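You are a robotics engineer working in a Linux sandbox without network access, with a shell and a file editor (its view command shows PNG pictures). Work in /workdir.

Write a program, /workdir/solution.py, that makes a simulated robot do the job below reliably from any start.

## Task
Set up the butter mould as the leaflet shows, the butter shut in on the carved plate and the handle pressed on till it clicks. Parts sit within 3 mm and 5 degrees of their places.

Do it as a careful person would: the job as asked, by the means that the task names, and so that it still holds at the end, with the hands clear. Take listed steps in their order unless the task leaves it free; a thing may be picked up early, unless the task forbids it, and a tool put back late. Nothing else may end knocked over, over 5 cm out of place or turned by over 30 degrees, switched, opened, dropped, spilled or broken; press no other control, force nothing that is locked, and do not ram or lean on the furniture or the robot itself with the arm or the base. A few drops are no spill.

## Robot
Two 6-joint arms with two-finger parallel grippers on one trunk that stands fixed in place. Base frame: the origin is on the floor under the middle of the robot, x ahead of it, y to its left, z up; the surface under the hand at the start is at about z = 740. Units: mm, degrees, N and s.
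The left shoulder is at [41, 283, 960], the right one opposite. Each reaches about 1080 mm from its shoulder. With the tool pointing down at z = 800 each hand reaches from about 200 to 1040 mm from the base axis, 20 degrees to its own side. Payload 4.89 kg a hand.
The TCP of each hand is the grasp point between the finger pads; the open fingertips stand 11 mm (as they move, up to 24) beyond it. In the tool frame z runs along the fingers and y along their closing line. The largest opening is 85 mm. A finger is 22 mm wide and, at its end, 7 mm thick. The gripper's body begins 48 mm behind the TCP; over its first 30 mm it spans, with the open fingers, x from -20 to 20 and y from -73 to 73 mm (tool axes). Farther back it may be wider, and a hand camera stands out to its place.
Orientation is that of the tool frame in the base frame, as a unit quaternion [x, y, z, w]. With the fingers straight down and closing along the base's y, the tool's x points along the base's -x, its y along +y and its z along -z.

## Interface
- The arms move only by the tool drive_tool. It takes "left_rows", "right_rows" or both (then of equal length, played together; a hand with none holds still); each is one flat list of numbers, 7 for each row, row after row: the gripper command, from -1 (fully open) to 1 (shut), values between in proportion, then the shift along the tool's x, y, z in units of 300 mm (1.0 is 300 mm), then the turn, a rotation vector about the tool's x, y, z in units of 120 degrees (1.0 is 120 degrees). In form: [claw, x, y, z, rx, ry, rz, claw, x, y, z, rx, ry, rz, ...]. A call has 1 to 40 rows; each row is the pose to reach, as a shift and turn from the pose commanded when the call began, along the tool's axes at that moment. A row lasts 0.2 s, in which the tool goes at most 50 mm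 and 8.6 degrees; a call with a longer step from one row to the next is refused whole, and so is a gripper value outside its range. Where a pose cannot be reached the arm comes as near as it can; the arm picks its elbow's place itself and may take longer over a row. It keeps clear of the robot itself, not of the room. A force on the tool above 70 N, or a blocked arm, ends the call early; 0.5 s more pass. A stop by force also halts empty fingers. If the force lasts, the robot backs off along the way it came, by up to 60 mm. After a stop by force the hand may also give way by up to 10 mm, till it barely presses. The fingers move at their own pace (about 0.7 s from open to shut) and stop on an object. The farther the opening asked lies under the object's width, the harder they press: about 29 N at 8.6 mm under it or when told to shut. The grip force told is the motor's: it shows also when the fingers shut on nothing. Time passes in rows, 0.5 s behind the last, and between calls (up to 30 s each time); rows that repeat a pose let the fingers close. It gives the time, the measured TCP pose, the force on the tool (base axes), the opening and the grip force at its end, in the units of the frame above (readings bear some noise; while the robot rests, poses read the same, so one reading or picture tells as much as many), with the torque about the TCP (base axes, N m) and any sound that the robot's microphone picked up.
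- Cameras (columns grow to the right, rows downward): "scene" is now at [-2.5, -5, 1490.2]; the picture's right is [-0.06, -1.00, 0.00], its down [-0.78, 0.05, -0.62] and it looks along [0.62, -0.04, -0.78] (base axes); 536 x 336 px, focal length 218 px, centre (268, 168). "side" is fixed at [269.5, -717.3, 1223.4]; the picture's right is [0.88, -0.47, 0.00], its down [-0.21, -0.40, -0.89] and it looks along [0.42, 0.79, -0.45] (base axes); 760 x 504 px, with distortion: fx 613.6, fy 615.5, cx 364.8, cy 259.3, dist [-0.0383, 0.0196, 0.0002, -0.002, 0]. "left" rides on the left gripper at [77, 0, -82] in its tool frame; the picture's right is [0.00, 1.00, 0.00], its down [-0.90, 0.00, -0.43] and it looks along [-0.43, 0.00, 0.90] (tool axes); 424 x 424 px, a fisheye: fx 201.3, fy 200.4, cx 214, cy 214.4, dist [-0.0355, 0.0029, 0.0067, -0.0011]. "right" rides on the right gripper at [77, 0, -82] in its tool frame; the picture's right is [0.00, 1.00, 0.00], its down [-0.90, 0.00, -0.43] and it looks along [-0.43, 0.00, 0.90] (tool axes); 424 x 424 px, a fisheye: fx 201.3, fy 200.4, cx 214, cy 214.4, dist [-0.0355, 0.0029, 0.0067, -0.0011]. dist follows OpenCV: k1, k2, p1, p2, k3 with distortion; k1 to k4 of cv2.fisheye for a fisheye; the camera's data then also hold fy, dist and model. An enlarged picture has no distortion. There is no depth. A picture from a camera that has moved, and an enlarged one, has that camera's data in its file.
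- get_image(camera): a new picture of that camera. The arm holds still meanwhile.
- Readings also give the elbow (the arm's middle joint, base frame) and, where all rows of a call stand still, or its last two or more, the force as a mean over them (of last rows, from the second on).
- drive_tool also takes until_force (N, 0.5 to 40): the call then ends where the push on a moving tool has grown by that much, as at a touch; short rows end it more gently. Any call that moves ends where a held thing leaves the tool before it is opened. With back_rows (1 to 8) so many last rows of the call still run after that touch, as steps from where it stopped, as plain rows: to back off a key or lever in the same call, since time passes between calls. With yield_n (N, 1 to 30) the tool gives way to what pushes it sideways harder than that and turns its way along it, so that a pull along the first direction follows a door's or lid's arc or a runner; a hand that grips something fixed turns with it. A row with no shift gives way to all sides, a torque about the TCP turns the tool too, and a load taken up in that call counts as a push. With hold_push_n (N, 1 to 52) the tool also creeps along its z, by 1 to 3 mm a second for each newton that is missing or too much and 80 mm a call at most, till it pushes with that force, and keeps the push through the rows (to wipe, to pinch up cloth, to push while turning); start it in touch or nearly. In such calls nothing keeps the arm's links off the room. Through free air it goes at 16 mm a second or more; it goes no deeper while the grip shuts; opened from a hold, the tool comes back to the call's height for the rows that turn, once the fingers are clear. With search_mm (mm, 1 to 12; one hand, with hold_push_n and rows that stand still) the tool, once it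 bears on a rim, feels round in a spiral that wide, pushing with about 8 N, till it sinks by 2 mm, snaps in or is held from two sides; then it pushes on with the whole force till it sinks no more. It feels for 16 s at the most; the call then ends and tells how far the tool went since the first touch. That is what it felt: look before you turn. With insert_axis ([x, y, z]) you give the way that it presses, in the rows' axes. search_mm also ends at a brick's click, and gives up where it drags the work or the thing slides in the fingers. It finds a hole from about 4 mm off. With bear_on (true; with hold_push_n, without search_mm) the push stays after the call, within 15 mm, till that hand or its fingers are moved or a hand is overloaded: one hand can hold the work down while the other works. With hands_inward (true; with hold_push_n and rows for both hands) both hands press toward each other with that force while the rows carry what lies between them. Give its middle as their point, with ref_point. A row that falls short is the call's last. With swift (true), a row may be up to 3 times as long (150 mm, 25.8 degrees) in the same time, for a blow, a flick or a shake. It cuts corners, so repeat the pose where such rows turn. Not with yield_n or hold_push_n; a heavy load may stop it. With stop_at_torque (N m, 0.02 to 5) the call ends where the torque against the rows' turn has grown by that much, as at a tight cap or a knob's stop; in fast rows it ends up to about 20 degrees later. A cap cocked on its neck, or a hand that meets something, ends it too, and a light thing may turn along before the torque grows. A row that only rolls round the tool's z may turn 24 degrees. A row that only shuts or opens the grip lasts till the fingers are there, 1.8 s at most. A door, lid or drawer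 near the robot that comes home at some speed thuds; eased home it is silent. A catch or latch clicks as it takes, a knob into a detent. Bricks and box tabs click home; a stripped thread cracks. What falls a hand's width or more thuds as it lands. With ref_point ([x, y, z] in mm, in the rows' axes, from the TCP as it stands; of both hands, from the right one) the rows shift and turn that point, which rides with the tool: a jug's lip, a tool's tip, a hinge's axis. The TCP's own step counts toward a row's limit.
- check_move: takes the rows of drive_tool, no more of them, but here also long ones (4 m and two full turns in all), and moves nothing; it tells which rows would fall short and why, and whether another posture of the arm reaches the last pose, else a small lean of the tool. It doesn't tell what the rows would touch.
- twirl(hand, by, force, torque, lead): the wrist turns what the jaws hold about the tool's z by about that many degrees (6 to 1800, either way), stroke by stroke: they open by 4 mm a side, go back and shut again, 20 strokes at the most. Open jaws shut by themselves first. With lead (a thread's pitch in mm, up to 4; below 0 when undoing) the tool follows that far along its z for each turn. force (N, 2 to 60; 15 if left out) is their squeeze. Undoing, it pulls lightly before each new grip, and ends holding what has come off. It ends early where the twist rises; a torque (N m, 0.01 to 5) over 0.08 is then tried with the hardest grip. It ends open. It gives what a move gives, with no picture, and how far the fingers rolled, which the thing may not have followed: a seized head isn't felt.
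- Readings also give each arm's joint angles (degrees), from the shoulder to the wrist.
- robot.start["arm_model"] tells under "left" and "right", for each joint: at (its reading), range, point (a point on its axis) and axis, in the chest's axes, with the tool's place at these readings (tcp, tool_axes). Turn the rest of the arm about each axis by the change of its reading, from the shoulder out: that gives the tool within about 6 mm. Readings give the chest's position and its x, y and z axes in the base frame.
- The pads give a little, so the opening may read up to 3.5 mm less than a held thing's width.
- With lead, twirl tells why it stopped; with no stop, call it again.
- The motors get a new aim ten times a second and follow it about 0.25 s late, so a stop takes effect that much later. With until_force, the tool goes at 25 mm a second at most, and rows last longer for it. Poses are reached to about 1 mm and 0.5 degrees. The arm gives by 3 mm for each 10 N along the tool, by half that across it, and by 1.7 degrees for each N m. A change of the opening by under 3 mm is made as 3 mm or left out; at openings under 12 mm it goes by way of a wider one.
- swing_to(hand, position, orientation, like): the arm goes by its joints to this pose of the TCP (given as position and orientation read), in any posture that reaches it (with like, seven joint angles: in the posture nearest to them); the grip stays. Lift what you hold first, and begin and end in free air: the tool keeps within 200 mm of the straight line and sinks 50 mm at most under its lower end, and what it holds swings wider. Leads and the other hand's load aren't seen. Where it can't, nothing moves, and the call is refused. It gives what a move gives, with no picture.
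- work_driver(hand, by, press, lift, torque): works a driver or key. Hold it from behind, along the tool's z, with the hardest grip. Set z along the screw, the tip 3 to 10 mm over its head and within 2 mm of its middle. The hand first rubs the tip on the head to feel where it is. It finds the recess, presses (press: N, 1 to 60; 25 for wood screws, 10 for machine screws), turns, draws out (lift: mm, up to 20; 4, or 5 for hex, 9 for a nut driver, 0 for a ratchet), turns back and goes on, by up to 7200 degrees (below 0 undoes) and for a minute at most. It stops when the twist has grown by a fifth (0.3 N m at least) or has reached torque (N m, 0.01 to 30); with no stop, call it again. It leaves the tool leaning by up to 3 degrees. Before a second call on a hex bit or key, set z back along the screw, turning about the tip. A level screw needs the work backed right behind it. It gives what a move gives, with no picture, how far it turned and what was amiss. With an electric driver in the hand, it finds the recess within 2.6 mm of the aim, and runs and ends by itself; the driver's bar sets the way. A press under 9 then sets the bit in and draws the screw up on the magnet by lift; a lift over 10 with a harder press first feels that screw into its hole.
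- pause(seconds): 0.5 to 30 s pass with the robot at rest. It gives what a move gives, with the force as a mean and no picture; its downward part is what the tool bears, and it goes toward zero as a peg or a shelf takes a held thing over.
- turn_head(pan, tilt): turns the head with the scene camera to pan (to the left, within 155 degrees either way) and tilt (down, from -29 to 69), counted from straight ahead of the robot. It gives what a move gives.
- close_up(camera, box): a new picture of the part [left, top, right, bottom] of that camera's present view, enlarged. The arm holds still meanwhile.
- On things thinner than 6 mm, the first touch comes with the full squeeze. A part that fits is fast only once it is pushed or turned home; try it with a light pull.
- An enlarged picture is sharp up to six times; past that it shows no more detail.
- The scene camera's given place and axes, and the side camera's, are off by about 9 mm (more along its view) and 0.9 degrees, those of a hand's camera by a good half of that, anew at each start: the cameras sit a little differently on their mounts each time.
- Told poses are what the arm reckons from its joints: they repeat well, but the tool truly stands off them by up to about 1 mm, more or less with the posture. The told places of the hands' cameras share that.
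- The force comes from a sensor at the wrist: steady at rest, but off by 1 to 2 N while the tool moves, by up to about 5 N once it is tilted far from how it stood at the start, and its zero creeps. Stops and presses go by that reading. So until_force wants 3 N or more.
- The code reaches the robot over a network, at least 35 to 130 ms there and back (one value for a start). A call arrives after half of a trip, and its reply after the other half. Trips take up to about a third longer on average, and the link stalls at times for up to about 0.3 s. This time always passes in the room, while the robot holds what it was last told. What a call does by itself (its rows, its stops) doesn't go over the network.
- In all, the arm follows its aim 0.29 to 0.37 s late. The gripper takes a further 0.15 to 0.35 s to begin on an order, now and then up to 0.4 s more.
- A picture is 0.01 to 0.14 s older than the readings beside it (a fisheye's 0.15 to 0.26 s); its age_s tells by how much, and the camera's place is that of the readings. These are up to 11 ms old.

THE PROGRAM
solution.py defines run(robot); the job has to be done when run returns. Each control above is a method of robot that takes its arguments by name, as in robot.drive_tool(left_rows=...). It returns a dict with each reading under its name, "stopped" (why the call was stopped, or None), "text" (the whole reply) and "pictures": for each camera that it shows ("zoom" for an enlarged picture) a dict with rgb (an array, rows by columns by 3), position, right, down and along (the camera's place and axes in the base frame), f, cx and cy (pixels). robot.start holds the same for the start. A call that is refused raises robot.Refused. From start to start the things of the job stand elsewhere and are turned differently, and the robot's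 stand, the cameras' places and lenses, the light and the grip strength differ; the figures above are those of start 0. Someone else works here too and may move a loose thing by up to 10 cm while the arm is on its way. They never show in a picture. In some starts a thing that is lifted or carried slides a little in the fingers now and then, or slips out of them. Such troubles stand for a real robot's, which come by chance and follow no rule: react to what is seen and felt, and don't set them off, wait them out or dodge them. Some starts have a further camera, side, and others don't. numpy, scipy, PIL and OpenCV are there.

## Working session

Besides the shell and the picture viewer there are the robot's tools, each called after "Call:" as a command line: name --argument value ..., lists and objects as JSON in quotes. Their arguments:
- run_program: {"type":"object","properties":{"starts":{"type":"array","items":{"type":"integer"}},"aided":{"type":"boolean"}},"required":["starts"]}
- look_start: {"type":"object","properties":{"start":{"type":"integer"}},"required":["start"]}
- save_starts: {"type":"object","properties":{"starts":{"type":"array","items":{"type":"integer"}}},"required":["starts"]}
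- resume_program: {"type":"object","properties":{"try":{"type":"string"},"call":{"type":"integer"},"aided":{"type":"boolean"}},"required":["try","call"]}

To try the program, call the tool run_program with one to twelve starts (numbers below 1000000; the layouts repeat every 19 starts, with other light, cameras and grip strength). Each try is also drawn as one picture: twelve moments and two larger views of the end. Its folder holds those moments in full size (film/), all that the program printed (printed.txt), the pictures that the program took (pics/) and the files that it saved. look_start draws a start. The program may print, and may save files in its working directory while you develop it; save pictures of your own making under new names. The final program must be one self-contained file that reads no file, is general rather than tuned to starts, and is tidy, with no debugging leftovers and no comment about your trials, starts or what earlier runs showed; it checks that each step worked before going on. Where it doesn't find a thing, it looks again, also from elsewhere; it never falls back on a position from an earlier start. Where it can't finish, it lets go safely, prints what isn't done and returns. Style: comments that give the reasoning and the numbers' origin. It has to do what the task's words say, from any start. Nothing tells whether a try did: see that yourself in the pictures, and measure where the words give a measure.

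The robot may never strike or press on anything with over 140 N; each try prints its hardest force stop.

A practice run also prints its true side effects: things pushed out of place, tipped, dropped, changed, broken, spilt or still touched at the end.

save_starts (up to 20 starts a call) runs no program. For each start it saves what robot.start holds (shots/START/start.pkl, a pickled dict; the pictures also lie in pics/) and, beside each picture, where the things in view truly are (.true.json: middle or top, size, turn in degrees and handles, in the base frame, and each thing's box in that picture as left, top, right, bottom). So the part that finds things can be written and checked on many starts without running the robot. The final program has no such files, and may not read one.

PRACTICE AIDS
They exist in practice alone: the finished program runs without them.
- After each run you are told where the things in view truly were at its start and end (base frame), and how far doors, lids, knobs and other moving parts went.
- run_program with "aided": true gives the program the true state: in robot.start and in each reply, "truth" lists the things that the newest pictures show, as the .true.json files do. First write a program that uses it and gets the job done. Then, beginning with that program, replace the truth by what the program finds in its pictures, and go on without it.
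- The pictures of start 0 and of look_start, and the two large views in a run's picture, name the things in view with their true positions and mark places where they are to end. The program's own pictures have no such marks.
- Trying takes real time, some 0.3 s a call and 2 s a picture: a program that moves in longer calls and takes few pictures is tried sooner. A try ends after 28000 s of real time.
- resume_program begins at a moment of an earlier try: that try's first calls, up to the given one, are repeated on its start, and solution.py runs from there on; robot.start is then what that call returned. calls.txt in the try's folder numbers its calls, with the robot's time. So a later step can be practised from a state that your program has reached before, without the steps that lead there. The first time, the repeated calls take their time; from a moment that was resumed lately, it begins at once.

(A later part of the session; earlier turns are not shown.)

```bash
cd /workdir && wc -l src/*.py && cat build.py devrun.py
```

```text
  231 src/a_geometry.py
  105 src/b_things.py
  354 src/c_vision.py
  183 src/d_hand.py
  206 src/e_plan.py
  221 src/f_job.py
  233 src/g_work.py
 1533 total
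import sys,glob
extra=sys.argv[1:]
s=''.join(open(f).read() for f in sorted(glob.glob('/workdir/src/*.py')))
if extra: s+="\nimport sys; sys.path.insert(0,'/workdir')\n"+''.join(open(f).read() for f in extra)
open('/workdir/solution.py','w').write(s)
def eul(T): return np.r_[T[:3,3],Rotation.from_matrix(T[:3,:3]).as_euler('xyz',degrees=True)]
def fmt(T): return 'None' if T is None else '['+' '.join('%.1f'%v for v in eul(T))+']'
np.set_printoptions(precision=2,suppress=True,linewidth=200)
import time, traceback
_view=Hand.view
def view(self,*a,**k):
    v=_view(self,*a,**k); self.robot.marks.append(dict(tag=self.robot.tag,call=len(self.robot.log),camera=v.camera,tool=v.hand[0][1],gap=self.gap,white=self.white,name=self.name,held=self.held,
        parts=[None if p.T is None else p.T.copy() for p in JOB[0].parts],slab=JOB[0].slab)); return v
Hand.view=view
JOB=[]; LAST={}
def _log(job,*a):
    r=job.robot; print('%3d %5.0f'%(len(r.log),r.clock),*a)
def _wrap(name,after=None):
    f=getattr(Job,name)
    def g(self,*a,**k):
        old=self.robot.tag; self.robot.tag=old+'/'+name; t=time.process_time(); LAST.clear() if name in('inspect','sight_load','sight_slab') else 0
        try:
            out=f(self,*a,**k)
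            if after: _log(self,name,after(self,out,*a),'cpu %.0f'%(time.process_time()-t))
            return out
        except Trouble as e:
            _log(self,name,'TROUBLE',e,dict(LAST)); raise
        finally: self.robot.tag=old
    setattr(Job,name,g)
def _spy(name):
    f=globals()[name]
    def g(*a,**k):
        out=f(*a,**k); LAST[name[:3]]=round(float(out),2); return out
    globals()[name]=g
_spy('support'); _spy('colour_match')
def _rel(j,p): 
    if p.T is None: return 'None'
    e=inv(j.slab@p.seat)@p.T
    return 'seat'+fmt(e) if np.linalg.norm(e[:2,3])<25 else fmt(p.T)
_wrap('calibrate',lambda j,o,h:f'{h.name} {o} {fmt(inv(h.told_mount)@h.mount)} slab {fmt(j.slab)} white {h.white}')
def _stock(j,o):
    j.robot.marks.append(dict(tag='state',slab=j.slab,fixed=[j.fixed[BOARD],j.fixed[LEAFLET]]))
    return f'board {fmt(inv(j.slab)@j.fixed[BOARD])} leaflet {fmt(inv(j.slab)@j.fixed[LEAFLET])} '+' '.join(p.kind.name+fmt(p.T) for p in j.parts if p.kind not in(LONG_SIDE,SHORT_END))
_wrap('take_stock',_stock)
_wrap('inspect',lambda j,o,p,*a:f'{p.kind.name} {o} {_rel(j,p)} {dict(LAST)}')
_wrap('find')
_wrap('plan',lambda j,t,p:f'{t.hand.name} seat={t.to_seat} up={t.up} roll={t.roll} w={t.width} open={t.opening} lean={angle(t.pick[:3,2],-Z):.0f} yaw={yaw_of(t.pick):.0f} held={fmt(t.held)}')
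_wrap('pick_up',lambda j,o,p,t:f'gap {t.hand.gap} {t.hand.squeeze} N')
_wrap('sight_load',lambda j,o,h,*a:f'held {fmt(h.held)} {_rel(j,h.load)} {dict(LAST)} F {h.reply[h.name+"_force"][2]} sq {h.squeeze}')
_wrap('sight_slab',lambda j,o,h,*a:f'{fmt(inv(h.slab)@j.slab)} {dict(LAST)}' )
_wrap('insert',lambda *a:''); _wrap('set_down',lambda *a:''); _wrap('recover',lambda *a:''); _wrap('press',lambda j,*a:j.clicked)
_wrap('astray',lambda j,o:[p.kind.name for p in o]+[_rel(j,p) for p in j.parts if p.done])
_init=Job.__init__
def init(self,robot): JOB[:]=[self]; _init(self,robot)
Job.__init__=init
_run=run
def run(robot):
    import harness
    robot=harness.Rec(robot); robot.tag=''
    try: (globals().get('job') or _run)(robot)
    except Exception: print(traceback.format_exc())
    robot.save()
```

```bash
cd /workdir && cat src/a_geometry.py src/b_things.py
```

```text
import copy
import itertools
from contextlib import suppress
from dataclasses import dataclass
from functools import cache, cached_property

import cv2
import numpy as np
from scipy.spatial import ConvexHull, cKDTree
from scipy.spatial.transform import Rotation

# ---------------------------------------------------------------- poses (4 x 4, mm)

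X, Y, Z = np.eye(3)
DOWN = np.diag([-1.0, 1.0, -1.0])        # fingers down, closing along y, camera toward the robot
inv = np.linalg.inv


def turn(axis, degrees):
    return Rotation.from_rotvec(np.radians(degrees) * np.asarray(axis, float)).as_matrix()


def pose(p=(0, 0, 0), R=np.eye(3)):
    T = np.eye(4)
    T[:3, :3], T[:3, 3] = R, p
    return T


def twist(x):
    """The pose for a shift (mm) and a rotation vector (radians)."""
    return pose(x[:3], Rotation.from_rotvec(x[3:]).as_matrix())


def untwist(T):
    return np.r_[T[:3, 3], Rotation.from_matrix(T[:3, :3]).as_rotvec()]


def moved(T, shift):
    return pose(shift) @ T


def backed(tool, distance):
    return tool @ pose((0, 0, -distance))


def apply(T, points):
    return np.asarray(points, float) @ T[:3, :3].T + T[:3, 3]


def unit(v):
    return v / (np.linalg.norm(v, axis=-1, keepdims=True) + 1e-12)


def dot(a, b):
    return (a * b).sum(-1)


def angle(a, b):
    return np.degrees(np.arccos(np.clip(unit(a) @ unit(b), -1, 1)))


def apart(A, B):
    """Distance (mm) and angle (degrees) between two poses."""
    x = untwist(inv(A) @ B)
    return np.linalg.norm(x[:3]), np.degrees(np.linalg.norm(x[3:]))


def swing(a, b):
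    """The least rotation that takes direction a to direction b."""
    axis = np.cross(a, b)
    if np.linalg.norm(axis) < 1e-9:
        axis = np.cross(a, X if abs(a[0]) < 0.9 else Y)
    return turn(unit(axis), angle(a, b))


def tool_down(yaw=0.0, pitch=0.0):
    """Tool axes; a negative pitch leans the hand away from its camera, which then rides on top."""
    return turn(Z, yaw) @ DOWN @ turn(Y, -pitch)


def lean_and_yaw(R):
    """Splits tool axes into a lean from the vertical (rotation vector) and a yaw (degrees)."""
    lean = swing(-Z, R[:, 2])
    flat = lean.T @ R @ DOWN
    return Rotation.from_matrix(lean).as_rotvec(), np.degrees(np.arctan2(flat[1, 0], flat[0, 0]))


def yaw_of(tool):
    return lean_and_yaw(tool[:3, :3])[1]


def line(start, goal, step=45.0, degrees=8.0):
    """Tool poses along a straight line. The yaw never wraps, which keeps the wrist off its stops."""
    (lean0, yaw0), (lean1, yaw1) = lean_and_yaw(start[:3, :3]), lean_and_yaw(goal[:3, :3])
    shift = goal[:3, 3] - start[:3, 3]
    turning = np.degrees(np.linalg.norm(lean1 - lean0)) + abs(yaw1 - yaw0)
    count = int(np.ceil(max(np.linalg.norm(shift) / step, turning / degrees, 1)))
    return [pose(start[:3, 3] + t * shift, Rotation.from_rotvec(lean0 + t * (lean1 - lean0)).as_matrix()
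                 @ tool_down(yaw0 + t * (yaw1 - yaw0))) for t in np.arange(1, count + 1) / count]


def grid(*axes):
    return np.stack(np.meshgrid(*axes, indexing="ij"), -1).reshape(-1, len(axes))


# ---------------------------------------------------------------- shapes

def block(low, high):
    """A convex solid as outward normals and offsets."""
    return np.vstack([np.eye(3), -np.eye(3)]), np.r_[high, np.negative(low)].astype(float)


def wire(low, high, spacing=7.0):
    """Points along the twelve edges of a block."""
    runs = [np.linspace(a, b, int((b - a) / spacing) + 2) for a, b in zip(low, high)]
    return np.vstack([grid(*(run if i == axis else run[[0, -1]] for i, run in enumerate(runs)))
                      for axis in range(3)])


class Shape:
    """A thing's edges, as samples to look for in pictures, and the convex solids that it fills."""

    def __init__(self, spacing=4.0):
        self.samples = np.zeros((0, 14))     # point, direction, both faces' normals, rounding, smooth
        self.solids, self.spacing = [], spacing

    @property
    def points(self):
        return self.samples[:, :3]

    @cached_property
    def core(self):
        """A lattice of points well inside the thing."""
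        low, high = self.points.min(0), self.points.max(0)
        lattice = grid(*(np.linspace(a + 3, b - 3, int((b - a) / 6) + 2) for a, b in zip(low, high)))
        return lattice[depth_in([(self, np.eye(4))], lattice) > 2]

    @cached_property
    def hull(self):
        return self.points[ConvexHull(self.points).vertices]

    def around(self, T, margin):
        """The corners of a box about the thing, larger by this margin."""
        return apply(T, grid(*zip(self.points.min(0) - margin, self.points.max(0) + margin)))

    def edge(self, a, b, n1, n2, rounding=0.0, smooth=False):
        a, b = np.array(a, float), np.array(b, float)
        # A wall seen edge-on is placed by its short cross edges alone, so these get more samples.
        length = np.linalg.norm(b - a)
        count = max(5 if length > 9 else 1, round(length / (2.5 if smooth else self.spacing)))
        rows = [np.r_[a + (b - a) * (i + 1) / (count + 1), unit(b - a), n1, n2, rounding, smooth]
                for i in range(count)]
        self.samples = np.vstack([self.samples, rows])

    def prism(self, outline, width, rounding):
        """Edges of an anticlockwise outline in x and z, drawn out to this width along y."""
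        corners = np.array([(x, 0, z) for x, z in outline], float)
        normals = unit(np.cross(Y, np.roll(corners, -1, 0) - corners))
        half = Y * width / 2
        for i, a in enumerate(corners):
            b = corners[(i + 1) % len(corners)]
            for side in (-1, 1):
                self.edge(a + side * half, b + side * half, normals[i], side * Y, rounding)
            square = np.cross(normals[i - 1], normals[i])[1] < -0.9       # hollows and chamfers are sharp
            self.edge(a - half, a + half, normals[i - 1], normals[i], rounding * square)
        return self

    def box(self, length, width, foot, top, rounding):
        x = length / 2
        self.solids.append(block((-x, -width / 2, foot), (x, width / 2, top)))
        return self.prism([(-x, foot), (x, foot), (x, top), (-x, top)], width, rounding)

    def lathe(self, profile, sides=40):
        """A turned body about z from its (radius, z) profile, listed from the foot up."""
        profile = np.array(profile, float)
        steps = np.diff(profile, axis=0)
        slopes = np.vstack([(0, -1), unit(np.c_[steps[:, 1], -steps[:, 0]]), (0, 1)])
        spokes = [turn(Z, a)[:, 0] for a in np.arange(2 * sides) * 180 / sides]

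        def at(pair, k):
            return pair[0] * spokes[k % (2 * sides)] + pair[1] * Z

        for i, ring in enumerate(profile):
            for k in range(0, 2 * sides, 2):
                if slopes[i][0] * slopes[i + 1][1] > slopes[i][1] * slopes[i + 1][0]:
                    self.edge(at(ring, k - 1), at(ring, k + 1), at(slopes[i], k), at(slopes[i + 1], k))
                if i:
                    self.edge(at(profile[i - 1], k), at(ring, k), at(slopes[i], k - 1),
                              at(slopes[i], k + 1), smooth=True)
            if i and steps[i - 1][1] > 0:
                normals = np.array([at(slopes[i], k) for k in range(0, 2 * sides, 4)] + [Z, -Z])
                self.solids.append((normals, np.r_[np.full(sides // 2, slopes[i] @ ring),
                                                   ring[1], -profile[i - 1][1]]))
        return self


def wall(length, height, slot_at, slots_up):
    """A 10 mm board with two chamfered slots, 11 mm wide and 28 mm deep, in its top or bottom edge."""
    x, z = length / 2, height / 2
    a, b, floor, c = slot_at + 5.5, slot_at - 5.5, z - 28, 1.5
    half = np.array([(x, -z), (x, z), (a + c, z), (a, z - c), (a, floor), (b, floor), (b, z - c), (b - c, z)])
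    outline = np.vstack([half, half[::-1] * (-1, 1)])
    sign = 1 if slots_up else -1
    shape = Shape().prism(sign * outline, 10, 0.8)
    for x0, x1, z0, z1 in ((-x, x, -z, floor), (-x, -a, floor, z), (-b, b, floor, z), (a, x, floor, z)):
        z0, z1 = sorted((sign * z0, sign * z1))
        shape.solids.append(block((x0, -5, z0), (x1, 5, z1)))
    return shape


def depth_in(things, points):
    """How deep each point lies in any of these (shape, pose) things; outside it is negative."""
    depth = np.full(len(points), -1e3)
    for shape, T in things:
        local = apply(inv(T), points)
        for normals, offsets in shape.solids:
            depth = np.maximum(depth, (offsets - local @ normals.T).min(1))
    return depth


def hidden(things, points, eye, grow):
    """Which points these (shape, pose) things, grown by so many mm, hide from the eye."""
    result = np.zeros(len(points), bool)
    for shape, T in things:
        start = apply(inv(T), points)
        ray = apply(inv(T), eye) - start
        for normals, offsets in shape.solids:
            rate = ray @ normals.T + 1e-9
            cross = (offsets + grow - start @ normals.T) / rate
            result |= np.where(rate < 0, cross, 0).max(1) < np.where(rate > 0, cross, 1).min(1)
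    return result


# ---------------------------------------------------------------- the things, by their measured sizes

def tip_reach(gap):
    """How far the fingertips stand beyond the TCP; measured by touching a flat top."""
    return np.interp(gap, (0, 25, 38, 46, 60, 85), (24, 23.8, 22.5, 21.6, 18.8, 10.8))


@cache
def gripper(gap, camera=True):
    """The hand in its own frame, a little oversize: fingertips, linkages, body, wrist and camera."""
    tip, half = tip_reach(gap), gap / 2
    span = 64 + 9 * gap / 85
    blocks = [((-20, -12, -78), (20, 12, -56)), ((-40, -45, -200), (40, 45, -78))]
    for side in (-1, 1):
        for x, inner, outer, z0, z1 in ((11, half, half + 8, tip - 14, tip),
                                        (11, half, half + 14, tip - 38, tip - 14),
                                        (19, max(half - 6, min(half, 10)), min(half + 38, span), -48, tip - 36),
                                        (20, 12, span, -78, -48)):
            y0, y1 = sorted((side * inner, side * outer))
            blocks.append(((-x, y0, z0), (x, y1, z1)))
    if camera:
        blocks.append(((40, -25, -135), (102, 25, -74)))
    shape = Shape()
    shape.solids = [block(*corners) for corners in blocks]
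    shape.samples = np.vstack([wire(*corners) for corners in blocks])
    return shape


# The slab's frame is the middle of its top, with the grooves along y and x away from the robot.
SLAB = Shape().box(125, 180, -26, 0, 0)
BOARD_Z, TABLE_Z = -26, -38
LEVELS = (TABLE_Z, BOARD_Z, BOARD_Z + 12, 0, 56)        # tops of table, board, racks, slab and walls
PLATE = Shape().box(90, 46, -1, 9, 0.8).box(60, 24, -9, -1, 0.8)
SIDE = wall(150, 68, 51, True)
END = wall(104, 56, 29, False)
BUTTER = Shape().box(89, 45, -17, 17, 2.5)
PRESSER = Shape().box(90, 46, -19, 3, 1.5).lathe([(6, 3), (6, 17.5), (4.5, 19)], 20)
HANDLE = Shape().lathe([(13, -21), (13, -1), (19, 5), (19, 15), (11, 21)])


class Kind:
    """A kind of part. Its frame: x along its length, y across it, z up as it sits in the mould.

    colour: ranges of log(red / green), log(blue / green) and log(green), against the slab's white.
    rests: the ways it can lie on a flat top, as (rotation, yaw after which it looks the same).
    grips: (closing axis, width, place of the middle along that axis).
    entry: how far above its seat it first meets the mould; fall: how far above it may be let go."""

    def __init__(self, name, shape, colour, rests, grips=(), entry=0, fall=0):
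        self.name, self.shape, self.colour, self.rests = name, shape, colour, rests
        self.grips, self.entry, self.fall = grips, entry, fall
        self.soft, self.round = shape is BUTTER, shape is HANDLE

    def likenesses(self):
        """The rotations that leave it as it was; a round part's in steps."""
        spins = [turn(Z, a) for a in range(0, 360, 15 if self.round else 180)]
        return spins + [R @ turn(X, 180) for R in spins if self.soft]


UPRIGHT, OVERTURNED = (np.eye(3), 180), (turn(X, 180), 180)
ON_FACE, ON_END = (turn(X, 90), 360), (turn(Y, 90), 360)
WHITE = ((-0.12, 0.12), (-0.15, 0.15), (-0.5, 0.5))
BEECH = ((0.17, 0.32), (-0.58, -0.3), (-1.3, -0.15))
CHERRY = ((0.32, 0.5), (-0.62, -0.36), (-1.7, -0.5))
WALNUT = ((0.4, 0.62), (-0.85, -0.45), (-2.0, -0.7))
YELLOW = ((0.0, 0.12), (-0.75, -0.35), (-0.7, 0.3))

MARBLE_SLAB = Kind("slab", SLAB, WHITE, [UPRIGHT])
CARVED_PLATE = Kind("carved plate", PLATE, CHERRY, [UPRIGHT, OVERTURNED, ON_FACE, ON_END],
                    [("y", 46, 0), ("z", 10, 4), ("z", 18, 0)], entry=8)
LONG_SIDE = Kind("long side", SIDE, BEECH, [UPRIGHT, ON_FACE, ON_END, OVERTURNED],
                 [("y", 10, 0), ("z", 68, 0)], entry=12)
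SHORT_END = Kind("short end", END, WALNUT, [UPRIGHT, ON_FACE, ON_END, OVERTURNED],
                 [("y", 10, 0), ("z", 56, 0)], entry=56)
# The fingers don't fit between the walls, so butter and presser slide the last bit down between them.
BUTTER_PAT = Kind("butter", BUTTER, YELLOW, [UPRIGHT, (turn(X, 90), 180), (turn(Y, 90), 180)],
                  [("y", 45, 0), ("z", 34, 0)], entry=46, fall=29)
# Overturned, the presser leans on its peg and a long or a short edge.
MOULD_PRESSER = Kind("presser", PRESSER, BEECH,
                     [UPRIGHT, ON_FACE, ON_END, (turn(X, 139), 360), (turn(Y, 158), 360)],
                     [("y", 46, 0), ("z", 22, -8)], entry=12, fall=4)
# On its side the handle lies on the rims of its foot and its head, 14 degrees off the level.
PRESSER_HANDLE = Kind("handle", HANDLE, CHERRY, [(np.eye(3), 1), (turn(Y, 76), 360), (turn(X, 180), 1)],
                      [("y", 38, 0), ("y", 26, 0)], entry=16)

# The leaflet's steps in its order, with each part's seat in the slab's frame.
ALONG = turn(Z, 90)
STEPS = [(CARVED_PLATE, pose((0, 0, 1), ALONG)),
         (LONG_SIDE, pose((29, 0, 22), ALONG)), (LONG_SIDE, pose((-29, 0, 22), ALONG)),
         (SHORT_END, pose((0, -51, 28))), (SHORT_END, pose((0, 51, 28))),
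         (BUTTER_PAT, pose((0, 0, 27), ALONG)),
         (MOULD_PRESSER, pose((0, 0, 63), ALONG)),
         (PRESSER_HANDLE, pose((0, 0, 87)))]

# What stands about the mould and is only to be kept clear of. Each has its frame on the table top.
TABLE = Shape(500).box(3000, 3000, -50, 0, 0)
BOARD = Shape(8).box(300, 600, 0, 12, 0)
COUNTER = Shape(8).box(608, 608, 0, 164, 0)
LEAFLET = Shape(8).prism([(0, 0), (182, 0), (182, 260)], 420, 0)
LEAFLET.solids = [(np.array([unit(np.array([-260, 0, 182])), X, Y, -Y, -Z]), np.array([0, 182, 210, 210, 0]))]
# In the board's frame: its two racks, and in their slots the walls in the order of the steps.
RACKS = {Shape().box(108, 172, 12, 24, 0): pose((-60, 200, 0)), Shape().box(108, 126, 12, 24, 0): pose((65, 200, 0))}
SLOTS = [pose((x, 200, 12 + z), ALONG) for x, z in ((-30, 34), (-90, 34), (35, 28), (95, 28))]
```

```bash
cd /workdir && cat src/c_vision.py
```

```text
# ---------------------------------------------------------------- pictures and model fitting

def camera_axes(picture):
    axes = np.array([picture["right"], picture["down"], picture["along"]]).T
    return Rotation.from_matrix(axes).as_matrix()


def project(lens, camera, points):
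    """Pixels of base-frame points, for a plain or a fisheye lens; far outside for those behind it."""
    q = apply(inv(camera), points)
    if lens.get("model") == "fisheye":
        radius = np.hypot(q[..., 0], q[..., 1]) + 1e-9
        theta = np.arctan2(radius, q[..., 2])
        scale = theta * np.polyval(np.r_[lens["dist"][::-1], 1], theta ** 2) / radius
    else:
        scale = 1 / np.maximum(q[..., 2], 1e-3)
    return q[..., :2] * scale[..., None] * (lens["f"], lens.get("fy", lens["f"])) + (lens["cx"], lens["cy"])


def sample(image, pixels, how=cv2.INTER_LINEAR):
    return cv2.remap(image, pixels.astype(np.float32), None, how, borderMode=cv2.BORDER_REPLICATE)


def blur(image, sigma):
    return cv2.GaussianBlur(image, (0, 0), sigma)


def contrast_image(rgb):
    """Brightness and two colour ratios; shadows leave the ratios alone, so real edges count more."""
    r, g, b = cv2.split(blur(rgb.astype(np.float32), 0.8))
    light = (r + g + b) / 3
    gain = 150 / (light + 30)
    return cv2.merge([light, blur((r - g) * gain, 0.6) * 1.5, blur(((r + g) / 2 - b) * gain, 0.6)])


def edge_field(image, sigma, floor):
    """Edge direction as (cos, sin) of its doubled angle; the length saturates above this contrast."""
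    smooth = blur(image, sigma)
    gx, gy = (cv2.Sobel(smooth, -1, dx, 1 - dx, scale=sigma / 8) for dx in (1, 0))
    xx, yy, xy = dot(gx, gx), dot(gy, gy), dot(gx, gy)
    return cv2.merge([xx - yy, 2 * xy]) / (xx + yy + floor ** 2)[..., None]


class View:
    """An undistorted picture, the place of its camera, the hand that was in it, and its white."""

    def __init__(self, picture, camera, hand=(), white=None):
        self.lens, self.camera, self.hand = picture, camera, list(hand)
        self.rgb = picture["rgb"]
        self.white = np.percentile(self.rgb, 98) if white is None else white
        self.image = contrast_image(self.rgb)
        self.fields, self.tints = {}, {}

    @property
    def eye(self):
        return self.camera[:3, 3]

    def pixels(self, points):
        return project(self.lens, self.camera, points)

    def inside(self, pixels, margin=3):
        size = np.array(self.rgb.shape[1::-1])
        return ((pixels > margin) & (pixels < size - 1 - margin)).all(-1)

    def scale(self, point):
        """Pixels to the mm at this point."""
        return self.lens["f"] / max(20.0, (point - self.eye) @ self.camera[:3, 2])

    def field(self, sigma):
        sigma = float(np.clip(round(sigma), 1, 6))
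        if sigma not in self.fields:
            self.fields[sigma] = edge_field(self.image, sigma, 2.5)
        return self.fields[sigma]

    def tint(self, colour):
        """How well each pixel matches the colour, from 0 to 1."""
        if colour not in self.tints:
            r, g, b = cv2.split(np.log(blur(self.rgb.astype(np.float32), 1.0) / self.white + 0.01))
            miss = sum(((value - np.clip(value, *span)) / slack) ** 2
                       for value, span, slack in zip((r - g, b - g, g), colour, (0.05, 0.09, 0.25)))
            self.tints[colour] = np.exp(-miss).astype(np.float32)
        return self.tints[colour]

    def only(self, colour):
        """The same view with no edges but those about this colour."""
        view = copy.copy(self)
        view.image, view.fields = cv2.merge([100 * self.tint(colour)] * 3), {}
        return view

    @cached_property
    def unhindered(self):
        """1 for the pixels that look past the hand."""
        rows, columns = self.rgb.shape[:2]
        pixels = grid(np.linspace(0, rows, 50), np.linspace(0, columns, 50))[:, ::-1]
        rays = np.c_[(pixels - (self.lens["cx"], self.lens["cy"])) / self.lens["f"], np.ones(len(pixels))]
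        free = ~hidden(self.hand, apply(self.camera, 300 * rays), self.eye, 1.0)
        return cv2.resize(free.reshape(50, 50).astype(np.float32), (columns, rows))

    def shows(self, points, others=()):
        """Which of the points are in the picture and not hidden."""
        return (self.inside(self.pixels(points)) & ~hidden(others, points, self.eye, -0.5)
                & ~hidden(self.hand, points, self.eye, 1.0))

    def edges(self, shape, T, others=()):
        """The shape's edge samples that show: points, their normals in the picture, which are outline."""
        s = shape.samples
        points = apply(T, s[:, :3])
        along, n1, n2 = (s[:, i:i + 3] @ T[:3, :3].T for i in (3, 6, 9))
        ray = unit(self.eye - points)
        f1, f2 = dot(n1, ray), dot(n2, ray)
        outline = (f1 > 0) != (f2 > 0)
        # A crease beside a face seen at a glancing angle merges with the outline next to it.
        keep = outline | ((np.minimum(f1, f2) > 0.2) & (s[:, 13] == 0))
        # A rounded edge shows where the ray grazes it, or as a crease half way round it.
        graze = unit(np.cross(along, ray))
        out = np.where(outline[:, None], graze * np.sign(dot(graze, n1 + n2))[:, None], unit(n1 + n2))
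        points += s[:, 12:13] * (out - n1 - n2)
        keep &= self.inside(self.pixels(points))
        points, along, out, outline = points[keep], along[keep], out[keep], outline[keep]
        keep = self.shows(points, others) & ~hidden([(shape, T)], points + 1.3 * out, self.eye, 0)
        points = points[keep]
        tangent = unit(self.pixels(points + along[keep]) - self.pixels(points))
        return points, tangent[:, ::-1] * (-1, 1), outline[keep]

    def find_edges(self, pixels, normals, reach):
        """Offset (pixels) and contrast of the best edge within reach across each expected one."""
        step = max(0.5, reach / 24)
        offsets = np.arange(-np.ceil(reach / step) - 2, np.ceil(reach / step) + 2.5) * step
        line = pixels[:, None] + offsets[:, None] * normals[:, None]
        tangent = normals[:, None, ::-1] * (-1, 1)
        profile = sum(sample(self.image, line + k * tangent) for k in (-3, -1.5, 0, 1.5, 3)) / 5
        slope = np.linalg.norm(profile[:, 2:] - profile[:, :-2], axis=2) / (2 * step)
        before, here, after = slope[:, :-2], slope[:, 1:-1], slope[:, 2:]
        offsets = offsets[2:-2]
        merit = np.sqrt(here) * np.exp(-(offsets / reach) ** 2) * ((here >= before) & (here > after))
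        best = np.arange(len(pixels)), merit.argmax(1)
        a, b, c = before[best], here[best], after[best]
        vertex = np.clip(0.5 * (a - c) / np.minimum(a - 2 * b + c, -1e-6), -1, 1)
        return offsets[best[1]] + vertex * step, b * (merit[best] > 0)

    def misfit(self, shape, T, others, reach):
        """For each edge sample: point, gradient, offset (mm) to the edge seen, weight, outline or not.

        The gradient tells how the offset shrinks as the point moves."""
        points, normals, outline = self.edges(shape, T, others)
        if not len(points):
            return points, points, *np.zeros((2, 0)), outline
        pixels, scale = self.pixels(points), self.scale(T[:3, 3])
        offset, contrast = self.find_edges(pixels, normals, max(2.0, reach * scale))
        gradient = np.stack([dot(self.pixels(points + 0.1 * axis) - pixels, normals)
                             for axis in np.eye(3)], 1) / (0.1 * scale)
        # Grain and wood figure give slopes of 1 to 2 levels a pixel, a true edge 3 and far more.
        weight = np.clip((contrast - 1) / 2, 0, 1)
        return points, gradient, offset / scale, weight, outline


def robust(offset, weight, outline, reach):
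    """Least-squares weights: creases are less exact than outlines, and far offsets are other edges."""
    return weight * np.where(outline, 1, 0.3) / (1 + (offset / (0.3 * reach)) ** 2) ** 2


def slide(views, shape, T, others, directions, reach, step=2.0):
    """Tries all shifts along two directions; gives the best edge score and its pose."""
    span = np.arange(-reach, reach + 0.1, step)
    shifts = grid(span, span) @ np.array(directions)
    total, count = np.zeros(len(shifts)), 0.0
    for view in views:
        points, normals, outline = view.edges(shape, T, others)
        if len(points):
            thin = slice(None, None, 1 + len(points) // 120)
            points, (nx, ny), weight = points[thin], normals[thin].T, np.where(outline[thin], 1, 0.4)
            pixels = view.pixels(points + shifts[:, None])
            found = sample(view.field(0.4 * step * view.scale(T[:3, 3])), pixels)
            total += (dot(found, np.c_[nx * nx - ny * ny, 2 * nx * ny]) * view.inside(pixels)) @ weight
            count += weight.sum()
    total = total / (count + 5) - 0.05 * np.linalg.norm(shifts, axis=1) / reach
    return total.max(), moved(T, shifts[total.argmax()])


def evidence(views, shape, T, others=(), within=0.7):
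    """The share of the outline that lies on picture edges, and a count of all edges for and against."""
    found, outlined, count = 0.0, 0, 0.0
    for view in views:
        _, _, offset, weight, outline = view.misfit(shape, T, others, 2 * within)
        near = weight * (np.abs(offset) < max(within, 1 / view.scale(T[:3, 3])))
        found, outlined = found + near[outline].sum(), outlined + outline.sum()
        count += (1.7 * near - 0.7) @ np.where(outline, 1, 0.5)
    return found / max(outlined, 15), count


def support(views, shape, T, others=(), within=0.7):
    return evidence(views, shape, T, others, within)[0]


def colour_match(views, kind, T, others=()):
    """How well the colour where the part should show is its own, from 0 to 1."""
    points, values = apply(T, kind.shape.core), []
    for view in views:
        shown = points[view.shows(points, others)]
        if len(shown):
            values += list(sample(view.tint(kind.colour), view.pixels(shown)[None])[0])
    return sum(values) / max(len(values), 5)


def fit(views, shape, T, others=(), freedom=(20, 20, 20, 20, 20, 20), reach=5.0, axes=None):
    """Draws the shape onto the pictures' edges (Gauss-Newton) and gives its pose.

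    freedom: the expected errors of T along and about its own or the given axes, in mm and degrees."""
    basis = np.kron(np.eye(2), np.eye(3) if axes is None else T[:3, :3].T @ axes)
    stiffness = basis / np.r_[freedom[:3], np.radians(freedom[3:])] ** 2 @ basis.T
    start = T
    for reach in np.geomspace(reach, 1.0, 9):
        H, b = stiffness.copy(), -stiffness @ untwist(inv(start) @ T)
        for view in views:
            points, gradient, offset, weight, outline = view.misfit(shape, T, others, reach)
            gradient = gradient @ T[:3, :3]
            J = np.c_[gradient, np.cross(apply(inv(T), points), gradient)]
            weighted = J.T * robust(offset, weight, outline, reach) / (0.6 * reach) ** 2
            H, b = H + weighted @ J, b + weighted @ offset
        T = T @ twist(np.linalg.solve(H, b))
    return T


def fit_mount(views, slab):
    """Finds how a hand camera sits on its mount, and the level slab's pose, from views of the slab."""
    told, masks = [view.camera for view in views], [view.only(WHITE) for view in views]
    # Expected errors: 5 mm (10 along the view) and 0.6 degrees for the mount; the slab is level.
    stiffness = np.diag(1 / np.r_[5, 5, 10, [0.01] * 3, 30, 30, 30, 1e-5, 1e-5, 0.2] ** 2)
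    x = np.zeros(12)
    for reach in np.r_[np.geomspace(45, 1, 18), 1]:
        H, b = stiffness.copy(), -stiffness @ x
        T = slab @ twist(x[6:])
        # From afar the edges of the racks would pass for the slab's, so at first only white counts.
        for view, camera in zip(masks if reach > 5 else views, told):
            view.camera = camera @ twist(x[:6])
            points, gradient, offset, weight, outline = view.misfit(SLAB, T, (), reach)
            J = []
            for frame, sign in ((view.camera, -1), (T, 1)):
                local = sign * gradient @ frame[:3, :3]
                J += [local, np.cross(apply(inv(frame), points), local)]
            J = np.hstack(J)
            weighted = J.T * robust(offset, weight, outline, reach) / (0.6 * reach) ** 2
            H, b = H + weighted @ J, b + weighted @ offset
        x += np.linalg.solve(H, b)
    return twist(x[:6]), slab @ twist(x[6:])


# ---------------------------------------------------------------- searching pictures for a part

CELL = 2.5          # mm; the search runs on a plan view with this grid


def plan_view(views, colour, centre, radius, z):
    """Edge directions and colour match on a level plane, as the mean over the views that see it."""
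    span = np.arange(-radius, radius, CELL)
    points = grid(centre[0] + span, centre[1] + span, [z]).reshape(len(span), len(span), 3)
    total, count = 0.0, 0.0
    for view in views:
        pixels = view.pixels(points)
        seen = (view.inside(pixels, 5) * sample(view.unhindered, pixels))[..., None]
        smooth = blur(view.image, 0.4 * CELL * view.scale(np.r_[centre[:2], z]))
        field = edge_field(sample(smooth, pixels), 1.1, 3.0)
        total, count = total + seen * np.dstack([field, sample(view.tint(colour), pixels)]), count + seen
    return cv2.split((total / np.maximum(count, 1)).astype(np.float32))


def top_outline(shape, R):
    """The upper outline of a shape in this attitude, seen from above: points and outward normals."""
    points, along, n1, n2 = (shape.samples[:, i:i + 3] @ R.T for i in (0, 3, 6, 9))
    keep = ((n1[:, 2] > 0.05) != (n2[:, 2] > 0.05)) & (np.abs(along[:, 2]) < 0.8)
    keep &= ~hidden([(shape, pose(R=R))], points + 1.3 * unit(n1 + n2), 1e5 * Z, 0)
    keep &= np.abs(points[:, 2] - np.sort(points[keep, 2])[keep.sum() // 3]) < 12
    normals = unit(np.cross(along, Z))
    return points[keep], (normals * np.sign(dot(normals, n1 + n2))[:, None])[keep]


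def stencil(points, normals, core, half):
    """Weights for a plan view: edges on the outline, the colour inside it and not just outside."""
    weights = np.zeros((3, 2 * half + 1, 2 * half + 1), np.float32)
    across, down = normals[:, 1], normals[:, 0]
    for where, channel, values in ((points, 0, across ** 2 - down ** 2), (points, 1, 2 * across * down),
                                   (core, 2, 0.6), (points + 6 * normals, 2, -0.3)):
        rows, columns = np.round(where[:, :2].T / CELL).astype(int) + half
        np.add.at(weights, (channel, rows, columns), values / len(where))
    return weights


def candidates(views, kind, centre, radius, levels, rests):
    """Rough poses of a part that rests on one of these levels near the centre, the likeliest first."""
    shape = kind.shape
    half = int(np.linalg.norm(shape.points, axis=1).max() / CELL) + 4
    found, plans = [], {}
    for (rest, period), level in itertools.product(rests, levels):
        points, normals = top_outline(shape, rest)
        z = level - (shape.points @ rest[2]).min()
        top = 3 * round((z + np.median(points[:, 2])) / 3)
        if top not in plans:
            plans[top] = plan_view(views, kind.colour, centre, radius + half * CELL, top)
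        # From one yaw to the next the far end of the outline moves by two cells.
        count = int(np.radians(period) * np.abs(points[:, :2]).max() / (2 * CELL)) + 1
        yaws = [turn(Z, a) for a in np.linspace(0, period, count, endpoint=False)]
        stencils = (stencil(points @ R.T, normals @ R.T, shape.core @ (R @ rest).T, half) for R in yaws)
        scores = np.array([sum(cv2.matchTemplate(*pair, cv2.TM_CCORR) for pair in zip(plans[top], weights))
                           for weights in stencils])
        best = scores.max(0)
        peaks = np.argwhere(best == cv2.dilate(best, np.ones((11, 11))))
        for row, column in peaks[np.argsort(-best[tuple(peaks.T)])[:5]]:
            place = (centre[0] - radius + CELL * row, centre[1] - radius + CELL * column, z)
            found.append((best[row, column], pose(place, yaws[scores[:, row, column].argmax()] @ rest)))
    return [T for _, T in sorted(found, key=lambda pair: -pair[0])]


def refine(views, shape, T, others):
    """The best fit from a rough pose, which may miss that the part lies askew over some edge."""
    along = max((T[:3, i] * (1, 1, 0) for i in range(3)), key=np.linalg.norm)
    tilts = [turn(unit(axis), degrees) for axis in (along, np.cross(Z, along)) for degrees in (-26, -13, 13, 26)]
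    level, *askew = (slide(views, shape, pose(T[:3, 3], R @ T[:3, :3]), others, (X, Y), 7.5, 2.5)
                     for R in [np.eye(3)] + tilts)
    fits = [fit(views, shape, start, others, reach=4) for _, start in (level, max(askew, key=lambda pair: pair[0]))]
    return max(fits, key=lambda T: evidence(views, shape, T, others)[1])


def could_lie(shape, T, others):
    """Whether the part would touch something there, yet not stick in it. Slab and racks have slots."""
    solid = [thing for thing in others if thing[0] not in (SLAB, *RACKS)]
    return (np.mean(depth_in(solid, apply(T, shape.core)) > 2) < 0.08
            and depth_in(others, apply(T, shape.points)).max() > -5)


def best_views(views, point, count=3):
    """The views that show this point largest."""
    showing = [view for view in views if view.inside(view.pixels(point), 25) and view.shows(point[None])[0]]
    return sorted(showing, key=lambda view: -view.scale(point))[:count]


def locate(views, kind, guesses, others):
    """Fits the part at the first few guesses that have its colour; gives the pose best borne out, or None."""
    best, best_merit, tried = None, 0.0, 0
    for T in guesses:
        near = best_views(views, T[:3, 3])
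        if colour_match(near, kind, T, others) < 0.25:
            continue
        T = refine(near, kind.shape, T, others)
        share, count = evidence(near, kind.shape, T, others)
        colour = colour_match(near, kind, T, others)
        merit = count * colour / len(near)
        if share > 0.5 and colour > 0.45 and merit > best_merit and could_lie(kind.shape, T, others):
            best, best_merit = T, merit
        tried += 1
        if tried >= (6 if best is not None else 16):
            break
    return best
```

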